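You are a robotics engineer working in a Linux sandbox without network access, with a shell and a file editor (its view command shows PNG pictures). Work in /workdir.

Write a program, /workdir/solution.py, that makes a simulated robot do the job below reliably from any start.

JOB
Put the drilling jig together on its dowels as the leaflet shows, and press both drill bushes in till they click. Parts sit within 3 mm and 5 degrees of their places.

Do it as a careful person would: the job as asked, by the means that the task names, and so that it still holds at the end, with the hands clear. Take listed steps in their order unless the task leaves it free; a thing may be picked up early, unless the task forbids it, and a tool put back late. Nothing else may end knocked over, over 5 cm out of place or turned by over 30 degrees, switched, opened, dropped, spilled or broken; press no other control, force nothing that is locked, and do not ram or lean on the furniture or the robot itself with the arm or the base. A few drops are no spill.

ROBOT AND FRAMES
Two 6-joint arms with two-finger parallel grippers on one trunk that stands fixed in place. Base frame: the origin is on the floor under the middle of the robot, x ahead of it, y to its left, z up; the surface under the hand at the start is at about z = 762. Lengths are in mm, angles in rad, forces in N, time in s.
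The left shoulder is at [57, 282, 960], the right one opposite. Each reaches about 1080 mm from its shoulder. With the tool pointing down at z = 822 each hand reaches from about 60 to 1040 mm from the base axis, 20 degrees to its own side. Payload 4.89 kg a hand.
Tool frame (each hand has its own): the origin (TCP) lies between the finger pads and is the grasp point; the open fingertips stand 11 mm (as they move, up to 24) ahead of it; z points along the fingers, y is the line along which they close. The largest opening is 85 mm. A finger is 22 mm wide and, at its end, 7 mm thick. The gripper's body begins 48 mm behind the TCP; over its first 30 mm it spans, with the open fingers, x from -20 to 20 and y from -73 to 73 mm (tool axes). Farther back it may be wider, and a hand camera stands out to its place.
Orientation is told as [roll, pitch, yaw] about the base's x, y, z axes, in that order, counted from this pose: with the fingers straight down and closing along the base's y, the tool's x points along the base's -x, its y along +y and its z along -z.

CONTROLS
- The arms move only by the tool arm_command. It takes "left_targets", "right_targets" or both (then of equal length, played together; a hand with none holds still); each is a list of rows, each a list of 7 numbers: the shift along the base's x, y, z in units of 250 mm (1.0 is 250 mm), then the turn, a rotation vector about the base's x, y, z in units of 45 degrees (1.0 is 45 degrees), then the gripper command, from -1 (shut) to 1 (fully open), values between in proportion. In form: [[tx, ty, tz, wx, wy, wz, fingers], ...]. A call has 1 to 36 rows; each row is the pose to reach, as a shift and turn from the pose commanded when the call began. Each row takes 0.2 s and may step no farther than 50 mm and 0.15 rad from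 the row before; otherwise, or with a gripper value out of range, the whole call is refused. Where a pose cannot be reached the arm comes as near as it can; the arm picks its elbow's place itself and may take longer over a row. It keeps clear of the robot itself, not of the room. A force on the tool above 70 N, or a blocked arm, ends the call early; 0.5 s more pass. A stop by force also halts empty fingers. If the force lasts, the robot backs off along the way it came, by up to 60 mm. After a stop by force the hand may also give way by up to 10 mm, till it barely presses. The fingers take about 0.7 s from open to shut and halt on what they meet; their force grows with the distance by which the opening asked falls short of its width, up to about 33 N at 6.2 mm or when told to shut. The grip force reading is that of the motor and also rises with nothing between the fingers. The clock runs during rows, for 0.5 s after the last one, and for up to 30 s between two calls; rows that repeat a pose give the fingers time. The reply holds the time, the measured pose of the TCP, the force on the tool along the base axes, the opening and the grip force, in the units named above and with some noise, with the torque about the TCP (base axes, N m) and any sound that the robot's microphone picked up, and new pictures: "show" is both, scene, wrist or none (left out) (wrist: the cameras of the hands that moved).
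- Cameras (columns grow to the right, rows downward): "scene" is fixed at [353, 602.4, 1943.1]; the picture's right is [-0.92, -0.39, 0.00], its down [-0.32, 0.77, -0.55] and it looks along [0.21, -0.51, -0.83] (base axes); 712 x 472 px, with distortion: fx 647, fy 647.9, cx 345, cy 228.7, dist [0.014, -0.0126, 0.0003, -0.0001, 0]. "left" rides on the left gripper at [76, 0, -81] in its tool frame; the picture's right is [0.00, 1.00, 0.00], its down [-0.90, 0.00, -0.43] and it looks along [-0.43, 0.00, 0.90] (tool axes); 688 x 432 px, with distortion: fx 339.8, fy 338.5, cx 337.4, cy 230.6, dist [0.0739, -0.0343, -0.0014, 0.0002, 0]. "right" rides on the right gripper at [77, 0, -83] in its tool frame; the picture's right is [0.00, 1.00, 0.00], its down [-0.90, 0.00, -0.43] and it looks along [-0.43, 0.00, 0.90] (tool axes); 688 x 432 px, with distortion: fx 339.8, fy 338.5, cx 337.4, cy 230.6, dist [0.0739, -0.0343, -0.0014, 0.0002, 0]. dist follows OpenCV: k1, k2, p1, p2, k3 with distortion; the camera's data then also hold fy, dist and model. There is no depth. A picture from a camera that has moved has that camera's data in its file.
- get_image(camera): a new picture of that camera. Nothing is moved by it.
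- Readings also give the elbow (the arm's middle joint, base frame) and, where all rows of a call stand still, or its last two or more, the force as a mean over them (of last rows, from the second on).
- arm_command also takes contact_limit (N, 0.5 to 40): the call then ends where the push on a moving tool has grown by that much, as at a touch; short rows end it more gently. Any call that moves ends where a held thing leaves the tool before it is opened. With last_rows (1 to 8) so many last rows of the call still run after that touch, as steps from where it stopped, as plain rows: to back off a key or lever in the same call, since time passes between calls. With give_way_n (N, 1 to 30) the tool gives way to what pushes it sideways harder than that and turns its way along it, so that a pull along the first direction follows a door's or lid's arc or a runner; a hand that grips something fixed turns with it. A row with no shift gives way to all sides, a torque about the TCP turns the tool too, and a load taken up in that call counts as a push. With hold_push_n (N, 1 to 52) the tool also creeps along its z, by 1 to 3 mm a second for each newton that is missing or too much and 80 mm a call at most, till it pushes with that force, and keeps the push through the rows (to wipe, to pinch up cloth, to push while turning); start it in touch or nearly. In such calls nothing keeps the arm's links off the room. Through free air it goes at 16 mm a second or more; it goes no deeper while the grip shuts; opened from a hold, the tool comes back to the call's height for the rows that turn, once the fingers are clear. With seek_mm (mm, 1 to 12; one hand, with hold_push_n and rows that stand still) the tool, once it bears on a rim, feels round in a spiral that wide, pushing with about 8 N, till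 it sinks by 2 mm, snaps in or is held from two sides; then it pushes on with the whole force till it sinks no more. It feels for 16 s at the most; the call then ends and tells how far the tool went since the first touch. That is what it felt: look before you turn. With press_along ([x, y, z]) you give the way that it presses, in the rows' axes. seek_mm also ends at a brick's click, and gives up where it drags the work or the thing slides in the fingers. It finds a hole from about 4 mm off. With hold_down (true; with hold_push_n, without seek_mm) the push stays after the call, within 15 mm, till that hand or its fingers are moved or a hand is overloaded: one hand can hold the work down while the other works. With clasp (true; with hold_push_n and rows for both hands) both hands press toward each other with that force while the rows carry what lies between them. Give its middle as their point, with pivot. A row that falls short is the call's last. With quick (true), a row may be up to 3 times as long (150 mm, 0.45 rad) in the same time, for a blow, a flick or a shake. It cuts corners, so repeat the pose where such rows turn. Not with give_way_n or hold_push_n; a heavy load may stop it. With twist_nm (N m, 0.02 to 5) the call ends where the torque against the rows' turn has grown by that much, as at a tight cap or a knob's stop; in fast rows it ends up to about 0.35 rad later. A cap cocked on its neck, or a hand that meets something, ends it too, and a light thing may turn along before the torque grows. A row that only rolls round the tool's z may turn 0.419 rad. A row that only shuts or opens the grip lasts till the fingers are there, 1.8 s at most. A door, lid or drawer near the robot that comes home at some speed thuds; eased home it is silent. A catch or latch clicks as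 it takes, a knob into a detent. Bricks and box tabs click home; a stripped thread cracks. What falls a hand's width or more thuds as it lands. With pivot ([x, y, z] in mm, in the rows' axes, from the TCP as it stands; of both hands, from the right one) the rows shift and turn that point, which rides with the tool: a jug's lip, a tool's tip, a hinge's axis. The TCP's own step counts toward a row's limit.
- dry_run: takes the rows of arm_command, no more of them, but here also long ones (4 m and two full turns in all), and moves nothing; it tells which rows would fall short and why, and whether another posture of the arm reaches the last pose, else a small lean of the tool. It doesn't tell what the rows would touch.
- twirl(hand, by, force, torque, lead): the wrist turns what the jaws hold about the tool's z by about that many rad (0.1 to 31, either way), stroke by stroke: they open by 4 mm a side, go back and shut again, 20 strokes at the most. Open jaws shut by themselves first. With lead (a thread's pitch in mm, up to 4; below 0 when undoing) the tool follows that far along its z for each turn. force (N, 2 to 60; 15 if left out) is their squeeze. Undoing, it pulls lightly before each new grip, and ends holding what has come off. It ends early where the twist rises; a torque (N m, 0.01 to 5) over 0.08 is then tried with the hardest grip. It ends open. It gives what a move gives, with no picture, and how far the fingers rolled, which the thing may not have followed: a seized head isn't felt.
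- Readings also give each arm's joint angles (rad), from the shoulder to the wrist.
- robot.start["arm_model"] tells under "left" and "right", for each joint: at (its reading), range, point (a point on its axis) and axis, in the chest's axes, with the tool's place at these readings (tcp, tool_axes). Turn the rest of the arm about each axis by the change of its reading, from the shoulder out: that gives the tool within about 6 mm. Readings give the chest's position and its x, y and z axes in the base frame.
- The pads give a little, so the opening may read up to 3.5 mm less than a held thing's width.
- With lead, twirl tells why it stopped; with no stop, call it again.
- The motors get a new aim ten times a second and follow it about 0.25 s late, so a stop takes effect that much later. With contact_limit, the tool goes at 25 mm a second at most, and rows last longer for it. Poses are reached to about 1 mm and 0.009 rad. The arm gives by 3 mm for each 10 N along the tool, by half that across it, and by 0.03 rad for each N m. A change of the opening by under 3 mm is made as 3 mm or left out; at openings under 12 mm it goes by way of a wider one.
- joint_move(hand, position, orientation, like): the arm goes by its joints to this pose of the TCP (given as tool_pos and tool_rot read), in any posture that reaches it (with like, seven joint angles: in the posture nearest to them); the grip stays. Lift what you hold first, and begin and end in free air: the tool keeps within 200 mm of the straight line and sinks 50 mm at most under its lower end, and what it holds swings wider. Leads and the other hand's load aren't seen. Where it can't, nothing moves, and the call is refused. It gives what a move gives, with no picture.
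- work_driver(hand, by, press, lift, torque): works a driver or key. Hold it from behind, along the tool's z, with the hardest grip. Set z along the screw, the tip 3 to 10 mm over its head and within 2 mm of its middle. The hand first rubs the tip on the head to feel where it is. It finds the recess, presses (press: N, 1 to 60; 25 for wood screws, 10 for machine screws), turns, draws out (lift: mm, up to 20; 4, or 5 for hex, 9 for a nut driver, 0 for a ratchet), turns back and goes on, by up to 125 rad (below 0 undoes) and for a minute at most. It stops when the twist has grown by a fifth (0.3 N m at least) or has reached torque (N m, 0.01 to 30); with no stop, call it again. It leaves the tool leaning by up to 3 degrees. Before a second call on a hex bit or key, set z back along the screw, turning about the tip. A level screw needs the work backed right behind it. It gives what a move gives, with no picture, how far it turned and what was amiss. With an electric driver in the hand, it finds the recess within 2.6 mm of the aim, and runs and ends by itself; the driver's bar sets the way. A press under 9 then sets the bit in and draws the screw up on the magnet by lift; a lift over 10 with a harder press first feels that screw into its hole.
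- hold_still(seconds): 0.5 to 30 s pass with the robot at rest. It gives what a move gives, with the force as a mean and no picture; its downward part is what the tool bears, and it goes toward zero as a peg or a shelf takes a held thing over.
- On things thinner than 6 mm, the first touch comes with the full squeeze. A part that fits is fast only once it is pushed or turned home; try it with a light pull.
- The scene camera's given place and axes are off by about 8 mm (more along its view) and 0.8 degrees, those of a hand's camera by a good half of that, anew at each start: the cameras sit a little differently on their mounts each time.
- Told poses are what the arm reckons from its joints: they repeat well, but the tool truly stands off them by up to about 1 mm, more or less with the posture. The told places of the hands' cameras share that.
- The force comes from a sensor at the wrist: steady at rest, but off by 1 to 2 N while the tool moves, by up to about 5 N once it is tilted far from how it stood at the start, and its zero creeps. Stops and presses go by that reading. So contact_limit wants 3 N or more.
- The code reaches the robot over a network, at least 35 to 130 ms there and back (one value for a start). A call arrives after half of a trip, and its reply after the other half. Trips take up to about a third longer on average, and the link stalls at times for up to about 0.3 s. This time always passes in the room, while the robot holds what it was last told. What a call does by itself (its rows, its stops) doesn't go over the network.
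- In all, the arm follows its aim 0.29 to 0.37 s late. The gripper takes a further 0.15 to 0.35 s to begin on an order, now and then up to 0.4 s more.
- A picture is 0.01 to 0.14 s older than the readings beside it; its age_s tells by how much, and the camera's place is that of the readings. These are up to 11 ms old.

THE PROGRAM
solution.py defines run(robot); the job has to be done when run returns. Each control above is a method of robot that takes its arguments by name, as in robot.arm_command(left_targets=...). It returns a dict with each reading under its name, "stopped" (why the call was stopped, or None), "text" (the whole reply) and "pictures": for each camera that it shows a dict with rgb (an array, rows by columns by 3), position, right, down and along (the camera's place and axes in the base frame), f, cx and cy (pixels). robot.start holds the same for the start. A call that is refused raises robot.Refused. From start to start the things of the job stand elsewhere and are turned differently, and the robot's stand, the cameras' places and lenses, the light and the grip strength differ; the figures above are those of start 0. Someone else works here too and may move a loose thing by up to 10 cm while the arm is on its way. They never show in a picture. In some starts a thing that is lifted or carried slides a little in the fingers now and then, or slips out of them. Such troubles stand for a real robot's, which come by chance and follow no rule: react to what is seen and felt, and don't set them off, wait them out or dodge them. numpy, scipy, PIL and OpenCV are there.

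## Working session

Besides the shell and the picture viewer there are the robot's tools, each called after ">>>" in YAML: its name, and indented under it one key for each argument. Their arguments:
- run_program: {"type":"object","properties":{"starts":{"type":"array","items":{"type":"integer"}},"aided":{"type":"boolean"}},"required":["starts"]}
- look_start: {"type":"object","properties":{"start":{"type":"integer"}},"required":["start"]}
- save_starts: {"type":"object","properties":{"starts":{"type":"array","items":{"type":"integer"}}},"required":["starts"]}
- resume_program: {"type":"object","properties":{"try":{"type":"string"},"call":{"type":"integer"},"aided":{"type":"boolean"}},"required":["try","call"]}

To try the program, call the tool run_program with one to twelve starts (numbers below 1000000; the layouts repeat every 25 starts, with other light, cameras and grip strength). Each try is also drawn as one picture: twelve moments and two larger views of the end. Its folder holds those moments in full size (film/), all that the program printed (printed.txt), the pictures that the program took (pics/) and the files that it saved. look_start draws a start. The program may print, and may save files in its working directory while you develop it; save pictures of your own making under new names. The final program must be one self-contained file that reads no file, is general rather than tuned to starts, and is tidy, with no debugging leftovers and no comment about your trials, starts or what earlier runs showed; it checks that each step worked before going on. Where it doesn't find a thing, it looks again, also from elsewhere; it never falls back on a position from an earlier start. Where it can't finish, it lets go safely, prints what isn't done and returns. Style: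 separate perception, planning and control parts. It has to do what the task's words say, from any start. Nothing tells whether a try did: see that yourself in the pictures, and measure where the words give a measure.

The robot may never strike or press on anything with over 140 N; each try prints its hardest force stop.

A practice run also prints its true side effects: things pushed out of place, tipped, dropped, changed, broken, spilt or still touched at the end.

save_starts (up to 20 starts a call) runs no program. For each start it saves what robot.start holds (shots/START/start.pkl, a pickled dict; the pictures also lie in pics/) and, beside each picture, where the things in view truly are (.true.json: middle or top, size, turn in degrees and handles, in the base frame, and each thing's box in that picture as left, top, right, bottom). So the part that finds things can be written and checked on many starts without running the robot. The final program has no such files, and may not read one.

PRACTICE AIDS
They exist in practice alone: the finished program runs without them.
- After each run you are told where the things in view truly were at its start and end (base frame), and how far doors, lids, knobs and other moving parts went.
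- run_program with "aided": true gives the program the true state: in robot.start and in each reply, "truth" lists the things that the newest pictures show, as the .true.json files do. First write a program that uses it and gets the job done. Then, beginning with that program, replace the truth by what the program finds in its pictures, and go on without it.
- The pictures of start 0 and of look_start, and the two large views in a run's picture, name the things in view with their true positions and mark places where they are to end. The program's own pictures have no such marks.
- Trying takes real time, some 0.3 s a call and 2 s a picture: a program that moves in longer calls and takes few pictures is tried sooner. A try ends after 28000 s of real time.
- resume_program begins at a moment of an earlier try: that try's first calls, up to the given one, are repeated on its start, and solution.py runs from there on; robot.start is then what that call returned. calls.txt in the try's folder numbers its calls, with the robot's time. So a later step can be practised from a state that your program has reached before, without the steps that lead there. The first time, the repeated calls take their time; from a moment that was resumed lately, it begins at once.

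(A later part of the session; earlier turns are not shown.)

```bash
cd /workdir && cat dev/p14_parts.py dev/p16_bench.py dev/p26_find.py
```

```text
def drilled(size, holes, spacing):
    """A box with holes (x, y, diameter) through it along its z."""
    rims = [round_edge(np.array([x, y, face * size[2] / 2]), diameter, face, HOLLOW)
            for x, y, diameter in holes for face in (1, -1)]
    return Shape([box((0, 0, 0), size)], np.vstack([box_edges(size, spacing)] + rims))


def bar_shape(length, hole):
    return drilled((length, 26, 30), [(hole, 0, 10.4), (-hole, 0, 10.4)], 3 + length / 80)


def bridge_shape():
    shape = drilled((91, 58, 12), [(32.5, 0, 10.4), (-32.5, 0, 10.4), (0, 16, 16), (0, -16, 16)], 3.5)
    off_corner = (np.abs(shape.edges[:, 0]) < 41) | (np.abs(shape.edges[:, 1]) < 24.5)
    return Shape(shape.blocks, shape.edges[off_corner])


def dowel_shape():
    rims = [round_edge(Z * height * face, diameter, face, OUTLINE, 14) for face in (1, -1) for height, diameter in ((28.3, 10), (30, 7))]
    for rim, normal in zip(rims, itertools.cycle((slice(6, 9), slice(9, 12)))):
        rim[:, normal] = unit(rim[:, 6:9] + rim[:, 9:12])  # both rims border on the chamfer
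    return Shape([cylinder((0, 0, 0), 10, 60)], np.vstack(rims))


def bush_shape():
    rims = [round_edge(Z * 10.5, 20.9, 1, OUTLINE, 28), round_edge(Z * 0.7, 21.6, -1, OUTLINE, 24),
            round_edge(Z * -10.2, 15.2, -1, OUTLINE, 24)]
    bores = [round_edge(Z * 10.0 * face, 10, face, HOLLOW, 14) for face in (1, -1)]
    return Shape([cylinder((0, 0, 5.5), 22, 10), cylinder((0, 0, -5), 16, 11)], np.vstack(rims + bores))


@dataclass(eq=False)
class Kind:
    """A kind of part. Its frame lies in its middle, with z up as it sits in the jig and x along it."""

    name: str
    shape: Shape
    colour: tuple = ()    # log(red / green) and log(blue / green), less those of the board
    variance: tuple = ()  # how far that colour may be off, in the same terms
    rests: tuple = ()     # the turns that bring it into each way that it can lie on a flat top
    depth: float = 0.0    # how far it sinks from its first touch with the jig till it is home
    reversible: bool = True

    @property
    def round(self):
        return self.shape.blocks[0].round

    def skin(self):
        return np.vstack([block.skin(6) for block in self.shape.blocks])

    def core(self):
        """A few points spread through its inside."""
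        corners = np.array([[1, 1, 1], [1, -1, -1], [-1, 1, -1], [-1, -1, 1], [0.4, -1, 1], [-0.4, 1, 1], [0, 0, -1]])
        return np.vstack([carry(block.place, corners * block.half * (0.55 if self.round else 0.75))
                          for block in self.shape.blocks])

    def radius(self):
        return np.linalg.norm(self.skin, axis=1).max()

    def symmetries(self):
        """The turns that leave it the same."""
        spins = np.linspace(0, 2 * np.pi, 24 if self.round else 2, endpoint=False)
        flips = (0, np.pi) if self.reversible else (0,)
        return np.array([pose(rotation=turn(X * flip) @ turn(Z * spin)) for flip in flips for spin in spins])


UPRIGHT, UPSIDE_DOWN, ON_SIDE, ON_END = np.eye(3), turn(Y * np.pi), turn(X * np.pi / 2), turn(Y * np.pi / 2)
BOX_RESTS = (UPRIGHT, ON_SIDE, ON_END)
PAD = Kind("backing pad", drilled((60, 34, 20), [], 3), (0.45, -0.29), (0.05, 0.09), BOX_RESTS, 8)
DOWEL = Kind("dowel", dowel_shape(), (0.42, -0.32), (0.1, 0.16), (UPRIGHT, ON_END), 16)
FENCE = Kind("long fence", bar_shape(240, 80), (0.64, -0.47), (0.07, 0.2), BOX_RESTS, 44)
GUIDE = Kind("short guide", bar_shape(140, 30), (-0.3, 0.67), (0.3, 0.2), BOX_RESTS, 44)
STOP = Kind("end stop", bar_shape(91, 32.5), (0.39, -1.6), (0.1, 0.55), BOX_RESTS, 44)
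BRIDGE = Kind("bush bridge", bridge_shape(), (1.45, -0.35), (0.4, 0.35), BOX_RESTS, 14)
BUSH = Kind("drill bush", bush_shape(), (0.21, 0.03), (0.11, 0.15), (UPRIGHT, UPSIDE_DOWN, ON_END, turn(Y * rad(75))),
            11, reversible=False)
PARTS = [FENCE, GUIDE, STOP, BRIDGE, PAD, PAD, BUSH, BUSH, *[DOWEL] * 6]

# The leaflet's steps, in its order: the kind of part and its place in the jig's frame.
LENGTHWISE = turn(Z * np.pi / 2)
STEPS = [*((PAD, pose(pocket + 2 * Z, LENGTHWISE)) for pocket in POCKETS),
         *((DOWEL, pose(hole + 14 * Z)) for hole in HOLES),
         (FENCE, pose((32.5, -10, 15), LENGTHWISE)), (GUIDE, pose((-32.5, 40, 15), LENGTHWISE)),
         (STOP, pose((0, 124, 15))), (BRIDGE, pose((0, 70, 36))),
         (BUSH, pose((0, 86, 41.5))), (BUSH, pose((0, 54, 41.5)))]


def nearest_equal(kind, place, near):
    """Of the poses that put a part of the kind into the same place, the one that is turned least from another."""
    equal = place @ kind.symmetries
    return equal[(equal[:, :3, :3] * near[:3, :3]).sum((1, 2)).argmax()]


@dataclass(eq=False)
class Part:
    kind: Kind
    place: np.ndarray = None  # None while it isn't known, or a hand holds it
    step: int = None          # the step of the leaflet in which it was put into the jig


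class Bench:
    """What is known of the things on the bench, in the work frame: the jig's frame as it was first found."""

    def __init__(self):
        self.base = np.eye(4)
        self.parts = [Part(kind) for kind in PARTS]
        self.failed = []  # for each grasp that failed: the part's middle, the tool's pose, and whether nothing was there

    def placed(self, without=None):
        return [part for part in self.parts if part is not without and part.place is not None]

    def blocks(self, without=None):
        return ([block.moved(self.base) for block in ON_BOARD] + ROUND_BOARD
                + [block for part in self.placed(without) for block in part.kind.shape.at(part.place)])

    def edge_points(self, without=None):
        """Points along the edges of the known things."""
        floors = [rectangle_edges(pocket - 8 * Z, (34.8, 60.8), HOLLOW, 3) for pocket in POCKETS]
        slots = [round_edge(slot * (1, 1, 0) - 4 * Z, 12, 1, HOLLOW) for slot in DOWEL_SLOTS]
        return np.vstack([carry(self.base, edges[:, :3]) for edges in (BASE.edges, *floors, *slots)]
                         + [carry(part.place, part.kind.shape.edges[:, :3]) for part in self.placed(without)]
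                         + [block.skin(3) if block.round else carry(block.place, box_edges(2 * block.half, 3)[:, :3])
                            for block in self.blocks(without)])

    def terrain(self, without=None):
        return Terrain(self.blocks(without))

    def goal(self, step):
        return self.base @ STEPS[step][1]

    def loose(self, kind=None):
        """The parts, or those of one kind, that aren't in the jig yet."""
        return [part for part in self.parts if part.step is None and kind in (None, part.kind)]

    def known(self, kind=None):
        """Those of the loose parts whose place is known."""
        return [part for part in self.loose(kind) if part.place is not None]

    def missing(self):
        return [part for part in self.parts if part.place is None]

    def failures_at(self, place):
        return sum(np.linalg.norm(middle - place[:3, 3]) < 8 for middle, _, _ in self.failed)

    def proved_empty(self, place):
        """Whether the fingers have closed on nothing at a place, and more than once."""
        return sum(empty and np.linalg.norm(middle - place[:3, 3]) < 8 for middle, _, empty in self.failed) > 1

    def open_steps(self):
        return sorted(set(range(len(STEPS))) - {part.step for part in self.parts})

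    def jig(self):
        """The shape of the base with all that has been put onto it."""
        shape = BASE
        for part in self.parts:
            if part.step is not None:
                shape = shape.joined(part.kind.shape, inverse(self.base) @ part.place)
        return shape

    def entry(self, step):
        """The goal of a step, moved to where the dowels' tops or the bridge's holes that take the part truly are."""
        kind, goal = STEPS[step][0], self.goal(step)
        fitted = [(part, self.goal(part.step)) for part in self.parts if part.step is not None]
        for part, due in fitted:
            if kind is BUSH and part.kind is BRIDGE:
                return nearest_equal(BRIDGE, part.place, due) @ inverse(due) @ goal
        tops = np.array([[carry(place, 30 * Z) for place in (nearest_equal(DOWEL, part.place, due), due)] for part, due in fitted
                         if part.kind is DOWEL and kind.shape.at(goal)[0].distance(due[:3, 3] + 18 * Z) < 3])
        if len(tops) != 2:
            return goal
        found, due = (tops[1] - tops[0]) @ [1, 1j, 0]
        return pose(goal[:3, 3] + (tops[:, 0] - tops[:, 1]).mean(0) * (1, 1, 0), turn(Z * np.angle(found / due)) @ goal[:3, :3])

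    def free_slots(self, kind):
        """The poses in which a part of the kind can stand in a rack."""
        slots = [self.base @ pose(slot) for slot in {DOWEL: DOWEL_SLOTS, BUSH: BUSH_SLOTS}.get(kind, [])]
        return [slot for slot in slots if self.has_room(kind, slot)]

    def next_seats(self, kind):
        """The poses in which a part of the kind can stand at the next step's place, be it home or not."""
        return [shifted(self.goal(step), Z * rise) for step in self.open_steps()[:1] if STEPS[step][0] is kind
                for rise in np.arange(0, kind.depth, 3)]

    def has_room(self, kind, place):
        """Whether a part could be there without being inside another loose one, or one of its kind."""
        inside = carry(place, kind.core)
        return all(block.distance(inside).min() > 0 for other in self.placed() for block in other.kind.shape.at(other.place)
                   if other.step is None or other.kind is kind)

    def seated(self, step):
        """The part that stands in a step's place and only needs to be pressed home; None if there's none."""
        kind, goal = STEPS[step][0], self.goal(step)
        for part in self.known(kind):
            off = offset(nearest_equal(kind, goal, part.place), part.place)
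            if kind is DOWEL:  # it may lean in its hole
                off[:2] -= np.cross(off[3:], Z)[:2] * (off[2] + 14)
            if np.hypot(*off[:2]) < 3.5 and abs(off[2]) < kind.depth - 1 and np.linalg.norm(off[3:]) < rad(16):
                return part
        return None

    def move_base(self, base):
        """Takes a new pose of the base; what lies on the board has gone along with it."""
        change = base @ inverse(self.base)
        for part in self.placed():
            if ON_BOARD[0].moved(self.base).distance(part.place[:3, 3] * (1, 1, 0) + BOARD_LEVEL * Z) < 1:
                part.place = change @ part.place
        self.base = base


# ======================================================================================
# Perception: finding the parts
# ======================================================================================


@dataclass
class Sighting:
    place: np.ndarray
    support: float  # 0 to 1: how well the edges in view bear it out; enough for a part that is known to be there
    merit: float    # 0 to 1: how well its whole outline and its colour do


def colour_cast(views):
    """The colour that the green board has in a camera's pictures."""
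    grid = np.array(list(itertools.product(range(-105, 180, 10), range(-300, 300, 10), [BOARD_LEVEL + 1])))
    colours = np.vstack([view.colours[view.index(view.project(grid[view.shows(grid, ON_BOARD)]))] for view in views], dtype=float)
    return np.median(colours[colours[:, 0] < np.median(colours[:, 0]) + 0.1], axis=0)


def likeness(view, kind, index):
    """How much the picture's pixels look like the kind, from 0 to 1."""
    return 1 / (1 + (((view.colours[index] - np.float32(kind.colour)) / np.float32(kind.variance)) ** 2).sum(-1) ** 2 / 4)


def colour_votes(view, kind, places):
    """For each pose, how many points inside the part have its colour, and how many are in view."""
    in_camera = np.float32(inverse(view.place) @ places)
    index = view.index(view.pixels_of(carry_all(in_camera, np.float32(kind.core))))
    shown = view.open_view[index]
    return (likeness(view, kind, index) * shown).sum(1), shown.sum(1)


def edge_votes(view, kind, places, count=45):
    """For each pose, how many points on the part's edges lie on edges of the picture, and how many are in view."""
    in_camera = np.float32(inverse(view.place) @ places)
    axes, middle = in_camera[:, :3, :3].transpose(0, 2, 1), in_camera[:, None, :3, 3]
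    rows = np.float32(kind.shape.edges[::len(kind.shape.edges) // count | 1])
    points, tangents = rows[:, :3] @ axes + middle, rows[:, 3:6] @ axes
    eyes = -(middle @ in_camera[:, :3, :3])[:, 0]
    facing = np.any([eyes @ n.T > (n * rows[:, :3]).sum(1) for n in (rows[:, 6:9], rows[:, 9:12])], axis=0)
    if kind.round:
        for block in kind.shape.blocks:
            heights = block.place[2, 3] + np.linspace(-0.8, 0.8, int(block.half[2] / 2.5))[:, None] * block.half[2]
            core = middle + heights * axes[:, 2:]
            aside = unit(np.cross(axes[:, 2:], core)) * block.half[0]
            points = np.concatenate([points, core + aside, core - aside], axis=1)
        added = points.shape[1] - len(rows)
        tangents = np.concatenate([tangents, axes[:, 2:].repeat(added, 1)], axis=1)
        facing = np.concatenate([facing, np.ones((len(places), added), bool)], axis=1)
    way = tangents[..., :2] * points[..., 2:] - points[..., :2] * tangents[..., 2:]
    direction = np.rint(np.arctan2(way[..., 1], way[..., 0]) * 8 / np.pi).astype(np.intp) % 8
    index = view.index(view.pixels_of(points))
    shown = facing & view.open_view[index]
    return (view.edge_maps[(direction, *index)] * shown).sum(1) / 255, shown.sum(1)


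def share(votes, views, kind, places, doubt):
    """The share of votes over all views; doubt is so many votes against, for poses that hardly show."""
    yes, count = np.zeros((2, len(places)))
    for view in views:
        for near in batches(np.flatnonzero(view.within(view.project(places[:, :3, 3]), -20)), 2000):
            found = votes(view, kind, places[near])
            yes[near] += found[0]
            count[near] += found[1]
    return yes / (count + doubt)


def likely_spots(views, kind, terrain, known_edges, middle, reach):
    """Spots of a grid where the pictures have the kind's colour, and edges near by that no known thing explains."""
    spacing = 2.5 if kind.round else 4.0
    low, high = np.maximum(middle[:2] - reach, SEARCHED[0]), np.minimum(middle[:2] + reach, SEARCHED[1])
    spots = np.stack(np.meshgrid(*(np.arange(a, b, spacing) for a, b in zip(low, high)), [0.0]), -1).reshape(-1, 3)
    spots[:, 2] = terrain.height(spots)
    spots = spots[np.min([block.distance(spots + 7 * Z) for block in ROUND_BOARD], axis=0) > 10]
    yes, count = np.zeros((2, len(spots)))
    for view in views:
        scale = view.focal[0] / (view.eye[2] - BOARD_LEVEL)

        def widened(image, radius):
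            return cv2.dilate(image, np.ones((int(radius * scale) * 2 + 1,) * 2, np.uint8))

        explained = np.uint8(~view.open_view)
        explained[view.index(view.project(known_edges))] = 1
        strange = cv2.blur(view.edge_maps.max(0) * (1 - widened(explained, 4.5)), (7, 7))
        colour = likeness(view, kind, ...)
        index = view.index(view.project(spots + 7 * Z))
        yes += view.open_view[index] * (widened(strange, 6 if kind.round else 20)[index] > 63) * widened(colour, 2.5)[index]
        count += view.open_view[index]
    return spots[yes > np.maximum(0.6 * count, 0.5)]


def resting_places(kind, terrain, spots):
    """The poses in which the kind can rest with its middle over the spots: flat, or leaning on what is next to it."""
    angles, radii = np.linspace(0, 2 * np.pi, 24, endpoint=False), np.arange(1.0, kind.radius, 2)
    ways = np.column_stack([np.cos(angles), np.sin(angles), 0 * angles])
    rises = terrain.height(spots[:, None, None] + radii[:, None, None] * ways) - spots[:, 2:, None]
    nearest = (rises > 3).any(2).argmax(1)
    rises = rises[np.arange(len(spots)), nearest]
    away = -unit((rises > 3) @ ways)[:, None]
    step = np.where(rises > 3, rises, np.inf).min(1)[:, None]
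    apart = np.where(np.isfinite(step), radii[nearest, None], np.inf)
    places = []
    for rest in kind.rests:
        standing = kind.round and abs(rest[2, 2]) > 0.99
        span = np.pi if kind.reversible else 2 * np.pi
        yaws = [0] if standing else np.linspace(0, span, int(span * max(kind.radius, 16) / 5), endpoint=False)
        axes = np.array([turn(Z * yaw) @ rest for yaw in yaws])
        lift = -(kind.skin @ rest[2]).min()
        extent = (np.abs(away[:, 0] @ axes) @ np.abs(kind.skin).max(0)).T
        leaning = (apart < extent - 3) & (kind is not BUSH)
        angle = foot = np.zeros(leaning.shape)
        for _ in range(5):
            foot = (np.where(leaning, apart, 0) - lift * np.sin(angle)) / np.cos(angle)
            angle = np.where(leaning, np.arcsin(np.clip(step / np.maximum(foot + extent, 1), 0, 0.85)), 0)
        tipped = Rotation.from_rotvec((np.cross(Z, away) * angle[..., None]).reshape(-1, 3)).as_matrix()
        found = np.tile(np.eye(4), (*angle.shape, 1, 1))
        found[..., :3, :3] = tipped.reshape(*angle.shape, 3, 3) @ axes
        found[..., :3, 3] = spots[:, None]
        found[..., 2, 3] += np.where(leaning, step, 0) - foot * np.sin(angle) + lift * np.cos(angle)
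        places.append(found[(angle < 1) & (foot > -4)])
    return np.concatenate(places)


def sighting(views, kind, place, others, spread=3.0, level=False):
    """Refines a pose in which the part is thought to rest, and tells how well the pictures bear it out."""
    views = [view for view in views if view.shows(carry(place, kind.core), others).mean() > 0.25]
    if not views:
        return Sighting(place, 0.0, 0.0)

    def fitted(near, rise, tip):
        belief = Belief(near, (spread, spread, rise, tip, tip, spread / max(kind.radius, 20)))
        return fit_shape(views, kind.shape, belief, others=others)

    def better(fit, other):
        return other if other.whole > fit.whole + 0.02 else fit

    fit = fitted(place, 0.5, 0.01)
    if len(views) > 1 and not level:
        fit = better(fit, fitted(place, 3, 0.15))
    along = fit.place[:3, 2 if kind.round else 0]
    if kind.radius > 25 and abs(along[2]) < 0.7 and fit.support > 0.25:  # its sides don't tell where its ends are
        slides = np.arange(-0.4, 0.4, 1.5 / kind.radius) * kind.radius
        places = np.array([shifted(fit.place, along * slide) for slide in slides])
        best = share(functools.partial(edge_votes, count=400), views, kind, places, 25).argmax()
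        if abs(slides[best]) > 2:
            fit = better(fit, fitted(places[best], 0.5, 0.01))
    inside = carry(fit.place, kind.core)
    votes = np.concatenate([likeness(view, kind, view.index(view.project(inside[view.shows(inside, others)])))
                            for view in views])
    return Sighting(fit.place, fit.support * fit.count / (fit.count + 10), fit.whole * min(1, votes.sum() / (len(votes) + 1) / 0.7))


def promising_places(views, bench, part, middle, reach):
    """A few distinct poses of the part, within reach of a point, that the pictures roughly agree with."""
    kind, terrain = part.kind, bench.terrain(part)
    spots = likely_spots(views, kind, terrain, bench.edge_points(part), middle, reach)
    if not len(spots):
        return []
    found = []
    for some in batches(spots, 400):
        places = resting_places(kind, terrain, some)
        colour = np.minimum(share(colour_votes, views, kind, places, 2), 0.7) / 0.7
        found.append((np.float32(places[colour > 0.3]), colour[colour > 0.3]))
    places, colour = map(np.concatenate, zip(*found))
    best = np.flatnonzero(colour > 0.6 * colour.max(initial=0))
    score = colour[best] * share(functools.partial(edge_votes, count=14), views, kind, places[best], 8)
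    best = best[np.argsort(-score)[:8000]]
    places, score = places[best], colour[best] * share(edge_votes, views, kind, places[best], 25)
    chosen = []
    while len(chosen) < 9 and score.max(initial=0) > 0.08:
        chosen.append(np.float64(places[score.argmax()]))
        apart = np.linalg.norm(places[:, :3, 3] - chosen[-1][:3, 3], axis=1)
        alike = (places[:, :3, 2] @ chosen[-1][:3, 2] > 0.7) if kind is BUSH else True
        score[(apart < max(kind.radius / 3, 9)) & alike] = 0
        score[apart < kind.radius] *= 0.85
    return chosen


def find_seated(views, bench, part):
    """Sightings of the part in the racks and in the jig."""
    others = bench.blocks(part)
    return ([sighting(views, part.kind, slot, others, 1.0, level=True) for slot in bench.free_slots(part.kind)]
            + [sighting(views, part.kind, seat, others, 1.5) for seat in bench.next_seats(part.kind)])


def find_resting(views, bench, part, middle, reach):
    """Sightings of the part as it lies on or leans against things within reach of a point."""
    others = bench.blocks(part)
    return [sighting(views, part.kind, place, others) for place in promising_places(views, bench, part, middle, reach)]


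def fit_jig(views, bench, others):
    """The jig's fit, near to where it was or else wherever it has been moved."""
    jig = Kind("jig", bench.jig())
    fit = fit_shape(views, jig.shape, Belief(bench.base, (0.6, 0.6, 0.2, 0.0005, 0.0005, 0.003)), (6, 3, 2), others)
    if fit.support > 0.55 or fit.count < 100:
        return fit
    shifts = np.array(list(itertools.product(np.arange(-110, 111, 4), np.arange(-110, 111, 4), [0])))
    places = np.concatenate([shifted(np.repeat([nudged(bench.base, np.r_[0, 0, 0, Z * rad(yaw)])], len(shifts), 0), shifts)
                             for yaw in range(-20, 21, 2)])
    best = np.argsort(-share(edge_votes, views, jig, places, 25))[:2000]
    best = best[np.argsort(-share(functools.partial(edge_votes, count=400), views, jig, places[best], 100))[:8]]
    fits = [fit_shape(views, jig.shape, Belief(place, (4, 4, 0.2, 0.0005, 0.0005, 0.03)), others=others) for place in places[best]]
    return max([fit] + [other for other in fits if other.support > fit.support + 0.15], key=lambda fit: fit.support)


def fit_held(views, kind, held, sinking):
    """Where a part is in the tool's frame. It may have turned between the pads since it was held so, and slid down.

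    sinking is the way down, in the tool's frame, as the part was taken up.
    """
    ways = unit(np.array([sinking, -views[0].tool[2, :3]]) * (1, 0, 1))
    views = [view.in_tool_frame() for view in views]
    stayed = fit_shape(views, kind.shape, Belief(held, (0.5, 0.15, 0.8, 0.003, 0.015, 0.003)))
    shaken = fit_shape(views, kind.shape, Belief(held, (1.2, 0.15, 1.2, 0.003, 0.035, 0.003)))
    stayed = shaken if shaken.support > stayed.support + 0.05 else stayed
    if stayed.support > 0.8:
        return stayed
    slides = np.array([way * length + np.cross(way, Y) * aside for way in ways
                       for length in np.arange(0, 21, 1.25) for aside in (-1.5, 0, 1.5)])
    pivot = pose(Z * (tip_ahead(views[0].gap) - 8))
    turned = [pivot @ pose(rotation=turn(Y * angle)) @ inverse(pivot) @ held for angle in np.linspace(-0.5, 0.5, 29)]
    places = np.concatenate([shifted(np.repeat([a], len(slides), 0), slides) for a in turned])
    cores = carry_all(places, kind.core)
    score = share(edge_votes, views, kind, places, 12) - np.linalg.norm(cores - carry(held, kind.core), axis=2).mean(1) / 400
    fits = []
    for _ in range(6):
        best = score.argmax()
        fits.append(fit_shape(views, kind.shape, Belief(places[best], (1, 0.15, 1.2, 0.003, 0.025, 0.003)), (4, 2.5, 2)))
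        score[np.linalg.norm(cores - cores[best], axis=2).max(1) < 3] = 0

    def weight(fit):
        return fit.support * min(1, fit.count / (0.9 * stayed.count + 1)) - 0.4 * np.linalg.norm(offset(held, fit.place)[3:])

    slid = max(fits, key=weight)
    return slid if weight(slid) > stayed.support + 0.1 else stayed


def squared_in_fingers(kind, held, closing):
    """A part's pose in the tool's frame once the pads have centred it and turned the given axis of it along their line."""
    axis = held[:3, :3] @ closing
    if kind.round and not closing[2]:
        axis = unit(Y - held[:3, 2] * held[1, 2])
    axes = turn(np.cross(axis, Y) * np.sign(axis[1])) @ held[:3, :3]
    return pose(held[:3, 3] * (1, 0, 1), axes)
```

```bash
cd /workdir && cat dev/p34_hold.py dev/p12_kit.py
```

```text
# ======================================================================================
# Planning: how to hold a part, and where to set it down if one grasp won't do
# ======================================================================================

LEEWAY = 9.0      # how much wider than a part the fingers open
STAND_OFF = 50.0  # how far back from a grasp the hand takes its last look
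STOP_COST = 2.0   # of setting a part down and taking it up anew, in the terms of all costs below


@dataclass
class Grasps:
    """Ways to hold a part: the tool's poses in its frame, the gaps of the fingers, and what speaks against each."""

    tools: np.ndarray
    widths: np.ndarray
    costs: np.ndarray


def grasp_cost(kind, tool, width):
    """Grows as the pads' patch of contact gets small or far from the part's middle; infinite if the part is in the way."""
    body, back, tip = kind.shape.blocks[0], inverse(tool), tip_ahead(width)
    half = np.array([3.2, 3.2, body.half[2]]) if kind.round else body.half
    middle = carry(back, body.place[:3, 3])
    patch = np.stack(np.broadcast_arrays(np.arange(-10.5, 11)[:, None], middle[1], tip - 0.5 - np.arange(24)), -1)
    patch = patch[(np.abs(carry(inverse(body.place) @ tool, patch)) < half).all(-1)]
    area = len(patch) * (3 if kind.round else 1)
    skin = carry(back, kind.skin)
    if (area < 100 or (skin[np.abs(skin[:, 0]) < 24, 2] < tip - 52).any()
            or min(block.distance(skin).min() for block in HAND_BODY) < 8):
        return np.inf
    return 70 / min(area, 380) + (np.linalg.norm(patch.mean(0) - middle) / 32) ** 2


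@functools.cache
def grasps_of(kind):
    """The grasps of a kind, less those that its symmetries give."""
    body, found = kind.shape.blocks[0], []
    for axis in (1, 2) if kind.round else np.flatnonzero(body.half < 32):
        closing, width = np.eye(3)[axis], np.ptp(kind.skin[:, axis]).round()
        short, long = sorted({0, 1, 2} - {axis}, key=lambda i: i if kind.round else body.half[i])
        anchors = np.array([0, 0.3, -0.3, 0.6, -0.6]) * max(body.half[long], 12)
        angles = [0] if kind.round and axis == 2 else range(0, 180 if kind.reversible else 360, 15)
        for angle, anchor, depth in itertools.product(angles, anchors, range(-5, 14, 2)):
            approach = turn(closing * rad(angle)) @ np.eye(3)[short]
            middle = body.place[:3, 3] * (1 - closing) + anchor * np.eye(3)[long] + (depth - tip_ahead(width)) * approach
            tool = pose(middle, frame(approach, np.cross(closing, approach)))
            found.append((tool, width, grasp_cost(kind, tool, width)))
    return Grasps(*map(np.array, zip(*(grasp for grasp in found if grasp[2] < 8))))


def backed(tools, distance):
    return tools @ pose(-Z * distance)


def room_costs(terrain, tools, width, opening):
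    """Infinite where the hand can't come in, close and open; above 0 where that is tight."""
    fits = np.ones(len(tools), bool)
    for gap, distance in ((width, 0), (opening, 0), (opening, 20), (opening, STAND_OFF)):
        fits[fits] = hand_fits(terrain, backed(tools[fits], distance), gap)
    costs = np.where(fits, 0.0, np.inf)
    costs[fits] += 0.1 * ~hand_fits(terrain, tools[fits], width, 1.5) + 0.3 * ~hand_fits(terrain, tools[fits], opening, 3)
    return costs


def reach_costs(terrain, kinematics, tools, rise):
    """Infinite where the arm can't get to the pose, back from it and up; above 0 near its limits."""
    joints = kinematics.joints(tools)
    fits, slack = arm_fits(terrain, kinematics, joints), kinematics.slack(joints)
    for away in (backed(tools, STAND_OFF), shifted(tools, Z * rise)):
        slack[fits] = np.minimum(slack[fits], kinematics.slack(kinematics.joints(away[fits])))
    return np.where(fits & (slack > 0.03), 0.04 / np.maximum(slack, 0.03) + 0.02 * joints[:, 5] ** 2, np.inf)


@dataclass
class Holds:
    """For each arm and grasp, the best way to hold a part at one place."""

    costs: np.ndarray   # arms x grasps
    tools: np.ndarray   # the tool's poses
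    places: np.ndarray  # the part's poses, turned by the symmetry that goes with the grasp

    def best(self, further):
        """The indices of arm and grasp for which these costs and further ones are least, and their sum."""
        total = self.costs + further
        return np.unravel_index(total.argmin(), total.shape), total.min()


def holds_at(terrain, reaches, kind, grasps, place, easy_lean=rad(60), rise=40.0, skew=0.0):
    """How the arms can hold a part at a place. With a skew, the fingers come in tipped and turn the part as they close."""
    places = place @ kind.symmetries
    tips = np.array([pose(Z * tip_ahead(width)) for width in grasps.widths])
    tools = places[:, None] @ (grasps.tools @ tips @ pose(rotation=turn(X * skew)) @ np.linalg.inv(tips))
    lean = np.arccos(np.clip(-tools[..., 2, 2], -1, 1))
    tip = np.arcsin(np.clip(np.abs(tools[..., 2, 1]), 0, 1))
    by_girth = kind.round & (np.abs(grasps.tools[:, 2, 1]) < 0.5)
    usable = (lean < rad(66)) & (tip < np.where(by_girth, rad(12), rad(40)))
    costs = np.full((len(reaches), *lean.shape), np.inf)
    for k, kinematics in enumerate(reaches):
        costs[k, usable] = reach_costs(terrain, kinematics, tools[usable], rise)
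    for width in np.unique(grasps.widths):
        some = np.isfinite(costs).any(0) & (grasps.widths == width)
        costs[:, some] += room_costs(terrain, tools[some], width, opening_for(width, skew))
    costs += (lean / easy_lean) ** 2 + tip**2 + 10 * abs(skew)
    best = costs.argmin(1)
    return Holds(costs.min(1), tools[best, np.arange(len(tips))], places[best])


def opening_for(width, skew=0.0):
    return min(width + LEEWAY + 30 * abs(skew), OPEN)


def resting_stops(terrain, base, kind):
    """Poses on free spots of the board and the bench in which a part can be set down, each with its cost."""
    spots = np.array(list(itertools.product(range(-240, 160, 20), range(-280, 300, 20), [0.0])))
    spots[:, 2] = terrain.height(spots)
    room = sum(terrain.height(spots, margin) < spots[:, 2] + 1 for margin in (25, 40, 55, 70, 90, 115))
    room = room + 0.5 * (terrain.height(spots, 150) < 0) - np.abs(np.abs(spots[:, 1]) - 140) / 1000
    inside = ON_BOARD[0].moved(base).distance(spots * (0.9, 1, 0) + (BOARD_LEVEL - 6) * Z) < -5.9
    stops = []
    for level, side in itertools.product((BOARD_LEVEL, BENCH_LEVEL), (1, -1)):
        some = (np.abs(spots[:, 2] - level) < 1) & (spots[:, 1] * side >= 0) & (inside | (level == BENCH_LEVEL))
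        spot = spots[np.argmax(np.where(some, room, -1))]
        for rest in kind.rests[:3]:
            heights = kind.skin @ rest[2]
            crowded = terrain.height(spot, np.ptp(heights)) > 0
            cost = STOP_COST + 0.2 * (level == BENCH_LEVEL) + np.ptp(heights) / 120 * (1 + crowded)
            standing = kind.round and abs(rest[2, 2]) > 0.99
            for yaw in [0] if standing else range(0, 180 if kind.reversible else 360, 30):
                place = pose(spot - Z * heights.min(), turn(Z * rad(yaw)) @ rest)
                under = carry(place, kind.skin)
                if terrain.height(under).min() > spot[2] - 1 and terrain.height(under, 15).max() < spot[2] + 1:
                    stops.append((place, cost))
    return stops


@dataclass
class Move:
    """One hand's hold on a part, to take it up or to put it down."""

    hand: int
    tool: np.ndarray
    place: np.ndarray
    width: float
    cost: float
    skew: float = 0.0
    home: bool = False  # whether the place is the part's place in the jig


class Route:
    """Plans a loose part's way into the jig, with stops on the bench where it has to change hands or grasps."""

    def __init__(self, bench, reaches, part, step):
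        self.reaches, self.part, self.base, self.goal = reaches, part, bench.base, bench.goal(step)
        self.terrain, self.grasps = bench.terrain(part), grasps_of(part.kind)
        self.failed = [tool for _, tool, _ in bench.failed]
        self.direct = self.at_goal(reaches, self.grasps).costs

    def holds(self, reaches, grasps, place, **options):
        return holds_at(self.terrain, reaches, self.part.kind, grasps, place, **options)

    def at_goal(self, reaches, grasps, short=0.0):
        return self.holds(reaches, grasps, shifted(self.goal, Z * short), easy_lean=rad(24), rise=self.part.kind.depth + 25)

    def stops(self):
        """The possible stops, each with the cost of the way on from it, and the costs of going on by each grasp."""
        stops = resting_stops(self.terrain, self.base, self.part.kind)
        holds = [self.holds(self.reaches, self.grasps, place).costs for place, _ in stops]
        onward, rest = self.direct, []
        for _ in range(3):
            rest = [cost + (hold + self.grasps.costs + onward).min() for (_, cost), hold in zip(stops, holds)]
            onward = np.min([self.direct] + [hold + cost for hold, cost in zip(holds, rest)], axis=0)
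        return [(place, cost) for (place, _), cost in zip(stops, rest) if cost < np.inf], onward

    def taking(self, by_stops):
        """The best move to take the part up; its cost is that of the whole way."""
        moves = []
        for skew in (0, 0.2, -0.2, 0.4, -0.4) if by_stops and not self.part.kind.round else (0,):
            holds = self.holds(self.reaches, self.grasps, self.part.place, skew=skew)
            for tool in self.failed:
                holds.costs += 1.5 * (np.abs(holds.tools - tool)[..., :3, :] < (0.2, 0.2, 0.2, 12)).all((-1, -2))
            best, cost = holds.best(self.grasps.costs + (self.stops[1] if by_stops else self.direct))
            moves.append(Move(best[0], holds.tools[best], holds.places[best], self.grasps.widths[best[1]], cost, skew))
        return min(moves, key=lambda move: move.cost)

    def putting(self, hand, held, width, bias):
        """The moves by which a hand that holds the part as given can put it down, the best first.

        The bias is added to the cost of going straight to the jig.
        """
        reach, grasp = self.reaches[hand:hand + 1], Grasps(inverse(held)[None], np.array([width]), np.zeros(1))

        def move(holds, cost, home=False):
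            return Move(hand, holds.tools[0, 0], holds.places[0, 0], width, holds.costs[0, 0] + cost, home=home)

        home = min((move(self.at_goal(reach, grasp, short), short / 10 + bias, home=True) for short in (0, 2, 4)),
                   key=lambda move: move.cost)
        first = home.cost < STOP_COST + self.direct.min()
        if first:
            yield home
        others = [move(self.holds(reach, grasp, place), cost) for place, cost in self.stops[0]] + [home] * (not first)
        yield from sorted((move for move in others if move.cost < np.inf), key=lambda move: move.cost)


def plan_step(bench, reaches, parts, step):
    """The route and the first move of whichever of the parts is best put in at a step."""
    def best(some, by_stops):
        routes = (Route(bench, reaches, part, step) for part in some)
        return min(((route, route.taking(by_stops)) for route in routes), key=lambda plan: plan[1].cost)

    direct = best(parts, by_stops=False)
    if direct[1].cost < 2 * STOP_COST + 0.5:
        return direct
    return min(direct, best(parts[:2], by_stops=True), key=lambda plan: plan[1].cost)


def plan_press(terrain, kinematics, point, near, way=np.zeros(3)):
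    """A tool pose, as upright as can be and near to the given one, in which the shut fingertips touch a point.

    The hand has room to go the given way from there. None if there's no such pose.
    """
    tips = hand_points(0)[0]
    outward = unit((point - kinematics.shoulder) * (1, 1, 0))
    tools = []
    for tilt, yaw in itertools.product((0, 6, 12, 18, 25, 32), range(0, 360, 15)):
        axes = turn(np.cross(outward, Z) * rad(tilt)) @ tool_axes(rad(yaw))
        heights = tips @ axes[2]
        tools.append(pose(point - axes @ tips[heights < heights.min() + 0.6].mean(0), axes))
    tools = np.array(tools)
    turns = np.linalg.norm(turn_of(tools[:, :3, :3] @ near[:3, :3].T), axis=1)
    costs = (np.arccos(np.clip(-tools[:, 2, 2], -1, 1)) / 0.3) ** 2 + 0.3 * turns
    for there in (tools, shifted(tools, way)):
        costs += np.where(hand_fits(terrain, shifted(there, 3 * Z), SHUT), reach_costs(terrain, kinematics, there, 30) / 2, np.inf)
    return tools[costs.argmin()] if costs.min() < np.inf else None


def plan_drag(bench, reaches, part):
    """The hand, its pose on a part's top and the shift that draw the part into the open; None if there are none."""
    terrain, skin, middle = bench.terrain(part), part.kind.skin, part.place[:3, 3]
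    sunk = min(terrain.room(part.place[None], skin, 0)[0], 0) - 1
    top = middle + Z * (100 - min(block.entry(middle + 100 * Z, -Z) for block in part.kind.shape.at(part.place)))

    def cost(way):
        places = np.array([shifted(part.place, way * share) for share in np.linspace(0.2, 1, 5)])
        if terrain.room(places, skin, 0).min() < sunk:
            return np.inf
        clear = sum(terrain.room(places[-1:], skin, margin)[0] > sunk for margin in (4, 8, 12, 17, 23, 30, 40))
        return np.linalg.norm(way) / 40 - clear + (terrain.height(middle) - terrain.height(middle + way)) / 6

    ways = [length * turn(Z * rad(angle))[0] for angle in range(0, 360, 30) for length in (20, 35, 50)]
    hands = sorted(range(len(reaches)), key=lambda hand: np.linalg.norm(reaches[hand].shoulder - middle))
    for way, hand in itertools.product(sorted((way for way in ways if cost(way) < np.inf), key=cost)[:8], hands):
        tool = plan_press(terrain, reaches[hand], top, reaches[hand].parked(), way)
        if tool is not None:
            return hand, tool, way
    return None
# ======================================================================================
# The kit and the gripper
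# ======================================================================================
# The jig's frame lies in the middle of the base's top face, y along it toward the end stop.

BASE_SIZE = (110.0, 290.0, 24.0)
BOARD_LEVEL, BENCH_LEVEL = -24.0, -36.0
BENCH_HEIGHT = 762.0  # above the floor
HOLES = np.array([[32.5, -90, 0], [32.5, 70, 0], [32.5, 124, 0], [-32.5, 10, 0], [-32.5, 70, 0], [-32.5, 124, 0]])
POCKETS = np.array([[0, -85.0, 0], [0, 70.0, 0]])
BASE = Shape(
    [box((0, 0, -12), BASE_SIZE)],
    np.vstack([round_edge(hole, 10.1, 1, HOLLOW) for hole in HOLES]
              + [rectangle_edges(pocket, (34.8, 60.8), HOLLOW, 5) for pocket in POCKETS]
              + [rectangle_edges((0, 0, 0), BASE_SIZE[:2], OUTLINE, 8)]))

DOWEL_SLOTS = np.array([[x, y, 6.0] for y in (196, 238, 280) for x in (-55, 0)])  # the middles of parts in the racks
BUSH_SLOTS = np.array([[-70, y, -11.0] for y in (-215, -275)])

# What the board carries: itself, the base, the dowel rack, the bush rack and the corner brackets.
ON_BOARD = [box_between((-115, -310, BENCH_LEVEL), (185, 310, BOARD_LEVEL)), *BASE.blocks,
            box_between((-70, 181, BOARD_LEVEL), (15, 295, -4)),
            box_between((-88, -295, BOARD_LEVEL), (-52, -195, -10)),
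            *(box_between((x * inner, y * near, BOARD_LEVEL), (x * 69, y * 159, -14))
              for x in (1, -1) for y in (1, -1) for inner, near in ((55, 117), (27, 145)))]
# What stands round it: the leaflet, the switch box, the stand of drill bits and the wall.
ROUND_BOARD = [Block(pose((277, 0, 97), turn(Y * rad(15))), np.array([40, 212, 150])),
               box_between((238, 248, BENCH_LEVEL), (330, 535, 85)),
               box_between((105, 385, BENCH_LEVEL), (165, 535, 95)),
               box_between((375, -700, BENCH_LEVEL), (450, 700, 900))]
SEARCHED = np.array([[-380.0, -520.0], [300.0, 520.0]])  # the corners of the area in which parts are looked for

OPEN, SHUT = 85.0, 0.0
PAD_LENGTH, PAD_WIDTH, PAD_THICKNESS, TIP_RADIUS = 37.5, 22.0, 7.3, 5.0
# The palm, the gripper's body with the wrist, the box on its back and the camera, in the tool's frame.
HAND_BODY = [box_between((-20, -38, -90), (20, 38, -48)), cylinder((0, 0, -160), 80, 160),
             box_between((-58, -20, -132), (-38, 20, -84)),
             Block(pose((82, 0, -94), turn(-Y * rad(25.5))), np.full(3, 14.0))]


def tip_ahead(gap):
    """How far the fingertips stand ahead of the TCP; they swing forward as they close."""
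    return np.sqrt(57.5**2 - (gap / 2 - 5.7) ** 2) - 33.0


def finger_blocks(gap):
    """Both fingers in the tool's frame: the two pads, the two plates behind them, then the links."""
    tip, fingers = tip_ahead(gap), []
    for side in (1, -1):
        def across(y):
            return side * (gap / 2 + y)

        blocks = [box_between((-11, across(0), tip - PAD_LENGTH), (11, across(PAD_THICKNESS), tip)),
                  box_between((-8, across(7), tip - 36), (8, across(14), tip - 5)),
                  box_between((-14, across(2), tip - 52), (14, across(20), tip - 31))]
        for root, end, width in (((0, side * 13, -77), (0, across(7.5), tip - 44.5), 39),
                                 ((0, side * (56 + gap / 11), -66 - gap / 4), (0, across(25.5), tip - 51), 30)):
            way = np.subtract(end, root)
            place = pose(np.add(end, root) / 2, frame(way, X))
            blocks.append(Block(place, np.array([width / 2, 6.5, np.linalg.norm(way) / 2 + 6])))
        fingers.append(blocks)
    return [block for pair in zip(*fingers) for block in pair]


def finger_edges(gap):
    """The edges of the finger pads that the hand's own camera sees sharply."""
    tip, half, rows = tip_ahead(gap), PAD_WIDTH / 2, []
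    corner = TIP_RADIUS * (1 - np.sqrt(0.5))
    for side in (1, -1):
        inner, outer = side * gap / 2, side * (gap / 2 + PAD_THICKNESS)
        ends = [((half - corner, inner, tip - corner), (half - corner, outer, tip - corner)),
                ((half, inner + side, tip - PAD_LENGTH), (half, outer, tip - PAD_LENGTH))]
        if gap > 30:
            ends += [((-half, inner, tip - PAD_LENGTH), (-half, inner, tip - TIP_RADIUS)),
                     ((-half + TIP_RADIUS, inner, tip), (half - TIP_RADIUS, inner, tip))]
        rows += [straight_edge(np.array(a), np.array(b), (X, X), OUTLINE, 1.5) for a, b in ends]
    return np.vstack(rows)
```

```bash
cd /workdir && ls runs | tail -25; grep -n "STEP 8" -A60 runs/016_start28/log.txt | cut -c1-260 | head -110
```

```text
012_start15
013_start15
014_start15
015_start26
015_start28
015_start29
015_start30
015_start32
015_start33
015_start35
015_start37
015_start41
015_start43
015_start44
015_start75
016_start27
016_start28
016_start29
016_start35
016_start38
016_start40
016_start47
016_start48
016_start58
016_start75
175:STEP 8 try 0 t 570 call 368
176-  take long fence right lean 1 skew 0 w 26 cost 0.4 sup 0.87 merit 0.86 [ 1.2  1.2 -0.4  0.1  0.1 -0.1] at [ 125.0 -187.0   -9.0] TRUE[-1.8 -1.3 -0.3] T0
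177-   gap 26.0 F [-0.5 -0.3 -0.4] off [-0.1 -0.2  0.3  0.1 -0.1 -0.1]
178-   held sup 0.65 n 104 [-0.3  0.1  0.2 -0.1] TRUE[ 0.2 -1.0  0.3] T0  home True lean 0
179-   jig sup 0.87 n 236 [0.3 0.2 0.0 0.0 0.0 0.2]
180-   aligned [-0.3 -0.1 46.6 -0.2  0.0  0.2] entry [0.0 0.2]
181-   down h 33.4 [ 1.4 -0.8] F [-0.1  0.2  0.2] LIM TRUE[ 0.5 -4.2 34.0] T7
182-      push [  0.0   0.0 -33.4] [0.2 0.3 1.9]
183-      push [  0.5  -0.4 -33.4] [ 0.3 -1.8  5.9]
184-      push [  0.0  -0.3 -33.0] [-0.2 -1.6 10.3]
185-      push [ -0.0   0.1 -31.9] [-0.2 -1.6 13.6]
186-      push [ -0.1   1.1 -29.3] [-0.7 -2.5 14.4]
187-      push [ -0.6   1.0 -29.1] [-2.2 -3.8 20.6]
188-   more h 29.5 [ 1.8 -2.0] F [-0.6 -0.7  0.5]  TRUE[ 1.5 -6.2 30.0] T9
189-   press 8 h 33.0 [ 0.1 -0.8] F [-0.7 -0.9  1.7] LIM TRUE[ 0.5 -6.0 30.0] T9
190-      push [ -0.1   0.8 -32.7] [-0.5 -1.2  2.6]
191-      push [  0.0   0.6 -32.5] [-0.7 -2.3  5.5]
192-      push [ -0.4   0.4 -32.3] [-1.0 -3.6 10.7]
193-      push [ -0.4   0.3 -32.0] [-0.8 -5.1 16.3]
194-      push [  0.1   0.8 -31.7] [-0.5 -4.2 19.0]
195-      push [ -0.1   1.0 -31.3] [-0.8 -5.7 23.8]
196-      push [ -0.9   1.3 -30.7] [-1.0 -6.0 27.2]
197-      push [ -0.4   1.6 -30.0] [-0.6 -7.2 32.3]
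198-      push [ -0.3   1.9 -29.3] [-0.8 -8.2 36.0]
199-      push [  0.1   2.9 -27.9] [-1.3 -8.3 37.8]
200-      push [  0.2   2.9 -27.8] [-1.7 -7.3 42.7]
201-      push [  0.0   2.8 -27.8] [-2.9 -7.3 48.0]
202-      push [  0.0   2.8 -27.7] [-2.5 -6.7 52.4]
203-      push [ -0.2   2.7 -27.6] [-3.3 -7.1 57.8]
204-   press 55 h 29.0 [ 0.5 -2.6] TRUE[ 0.5 -7.0 25.0] T12
205-TROUBLE the long fence isn't home
206:STEP 8 try 1 t 636 call 412
207-   jig sup 0.55 n 1654 [ 0.1  1.0  0.0  0.0 -0.0 -0.0]
208-TROUBLE no long fence is to be seen
209:STEP 8 try 2 t 719 call 471
210-   jig sup 0.59 n 1832 [ 0.1 -0.1 -0.1  0.0 -0.0 -0.0]
211-TROUBLE no long fence is to be seen
212:STEP 8 try 3 t 816 call 530
213-   jig sup 0.57 n 1666 [ 0.1  0.0  0.1  0.0 -0.0  0.0]
214-TROUBLE no long fence is to be seen
215:STEP 8 try 4 t 911 call 589
216-   jig sup 0.55 n 1653 [ 0.0 -0.0 -0.0  0.0 -0.0 -0.0]
217-TROUBLE no long fence is to be seen
218:STEP 8 try 5 t 1009 call 648
219-   jig sup 0.56 n 1832 [-0.1  0.1 -0.0 -0.0  0.0  0.0]
220-TROUBLE no long fence is to be seen
221:STEP 8 try 6 t 1108 call 707
222-   jig sup 0.60 n 1665 [ 0.2 -0.1 -0.0  0.0  0.0 -0.0]
223-TROUBLE no long fence is to be seen
224:STEP 8 try 7 t 1200 call 766
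225-   jig sup 0.56 n 1650 [ 0.0  0.0  0.1 -0.0 -0.0 -0.0]
226-TROUBLE no long fence is to be seen
227:STEP 8 try 8 t 1297 call 825
228-   jig sup 0.58 n 1837 [-0.1  0.1 -0.1  0.0 -0.0  0.0]
229-TROUBLE no long fence is to be seen
230:STEP 8 try 9 t 1396 call 884
231-   jig sup 0.55 n 1665 [ 0.1 -0.1  0.2  0.0 -0.0  0.1]
232-TROUBLE no long fence is to be seen
233:STEP 8 try 10 t 1493 call 943
234-   jig sup 0.56 n 1654 [-0.2  0.1 -0.1 -0.0 -0.0 -0.1]
235-TROUBLE no long fence is to be seen
236:STEP 8 try 11 t 1591 call 1002
237-   jig sup 0.58 n 1837 [ 0.0  0.0  0.0 -0.0 -0.0 -0.0]
238-TROUBLE no long fence is to be seen
239:STEP 8 try 12 t 1689 call 1061
240-   jig sup 0.59 n 1665 [ 0.1 -0.0 -0.0  0.0  0.0  0.0]
241-TROUBLE no long fence is to be seen
242:STEP 8 try 13 t 1784 call 1120
243-   jig sup 0.55 n 1656 [-0.0  0.1  0.1 -0.0 -0.0 -0.0]
244-TROUBLE no long fence is to be seen
245-GAVE UP step 9 can't be done
246-END 1902.7
247-MEM 420
```

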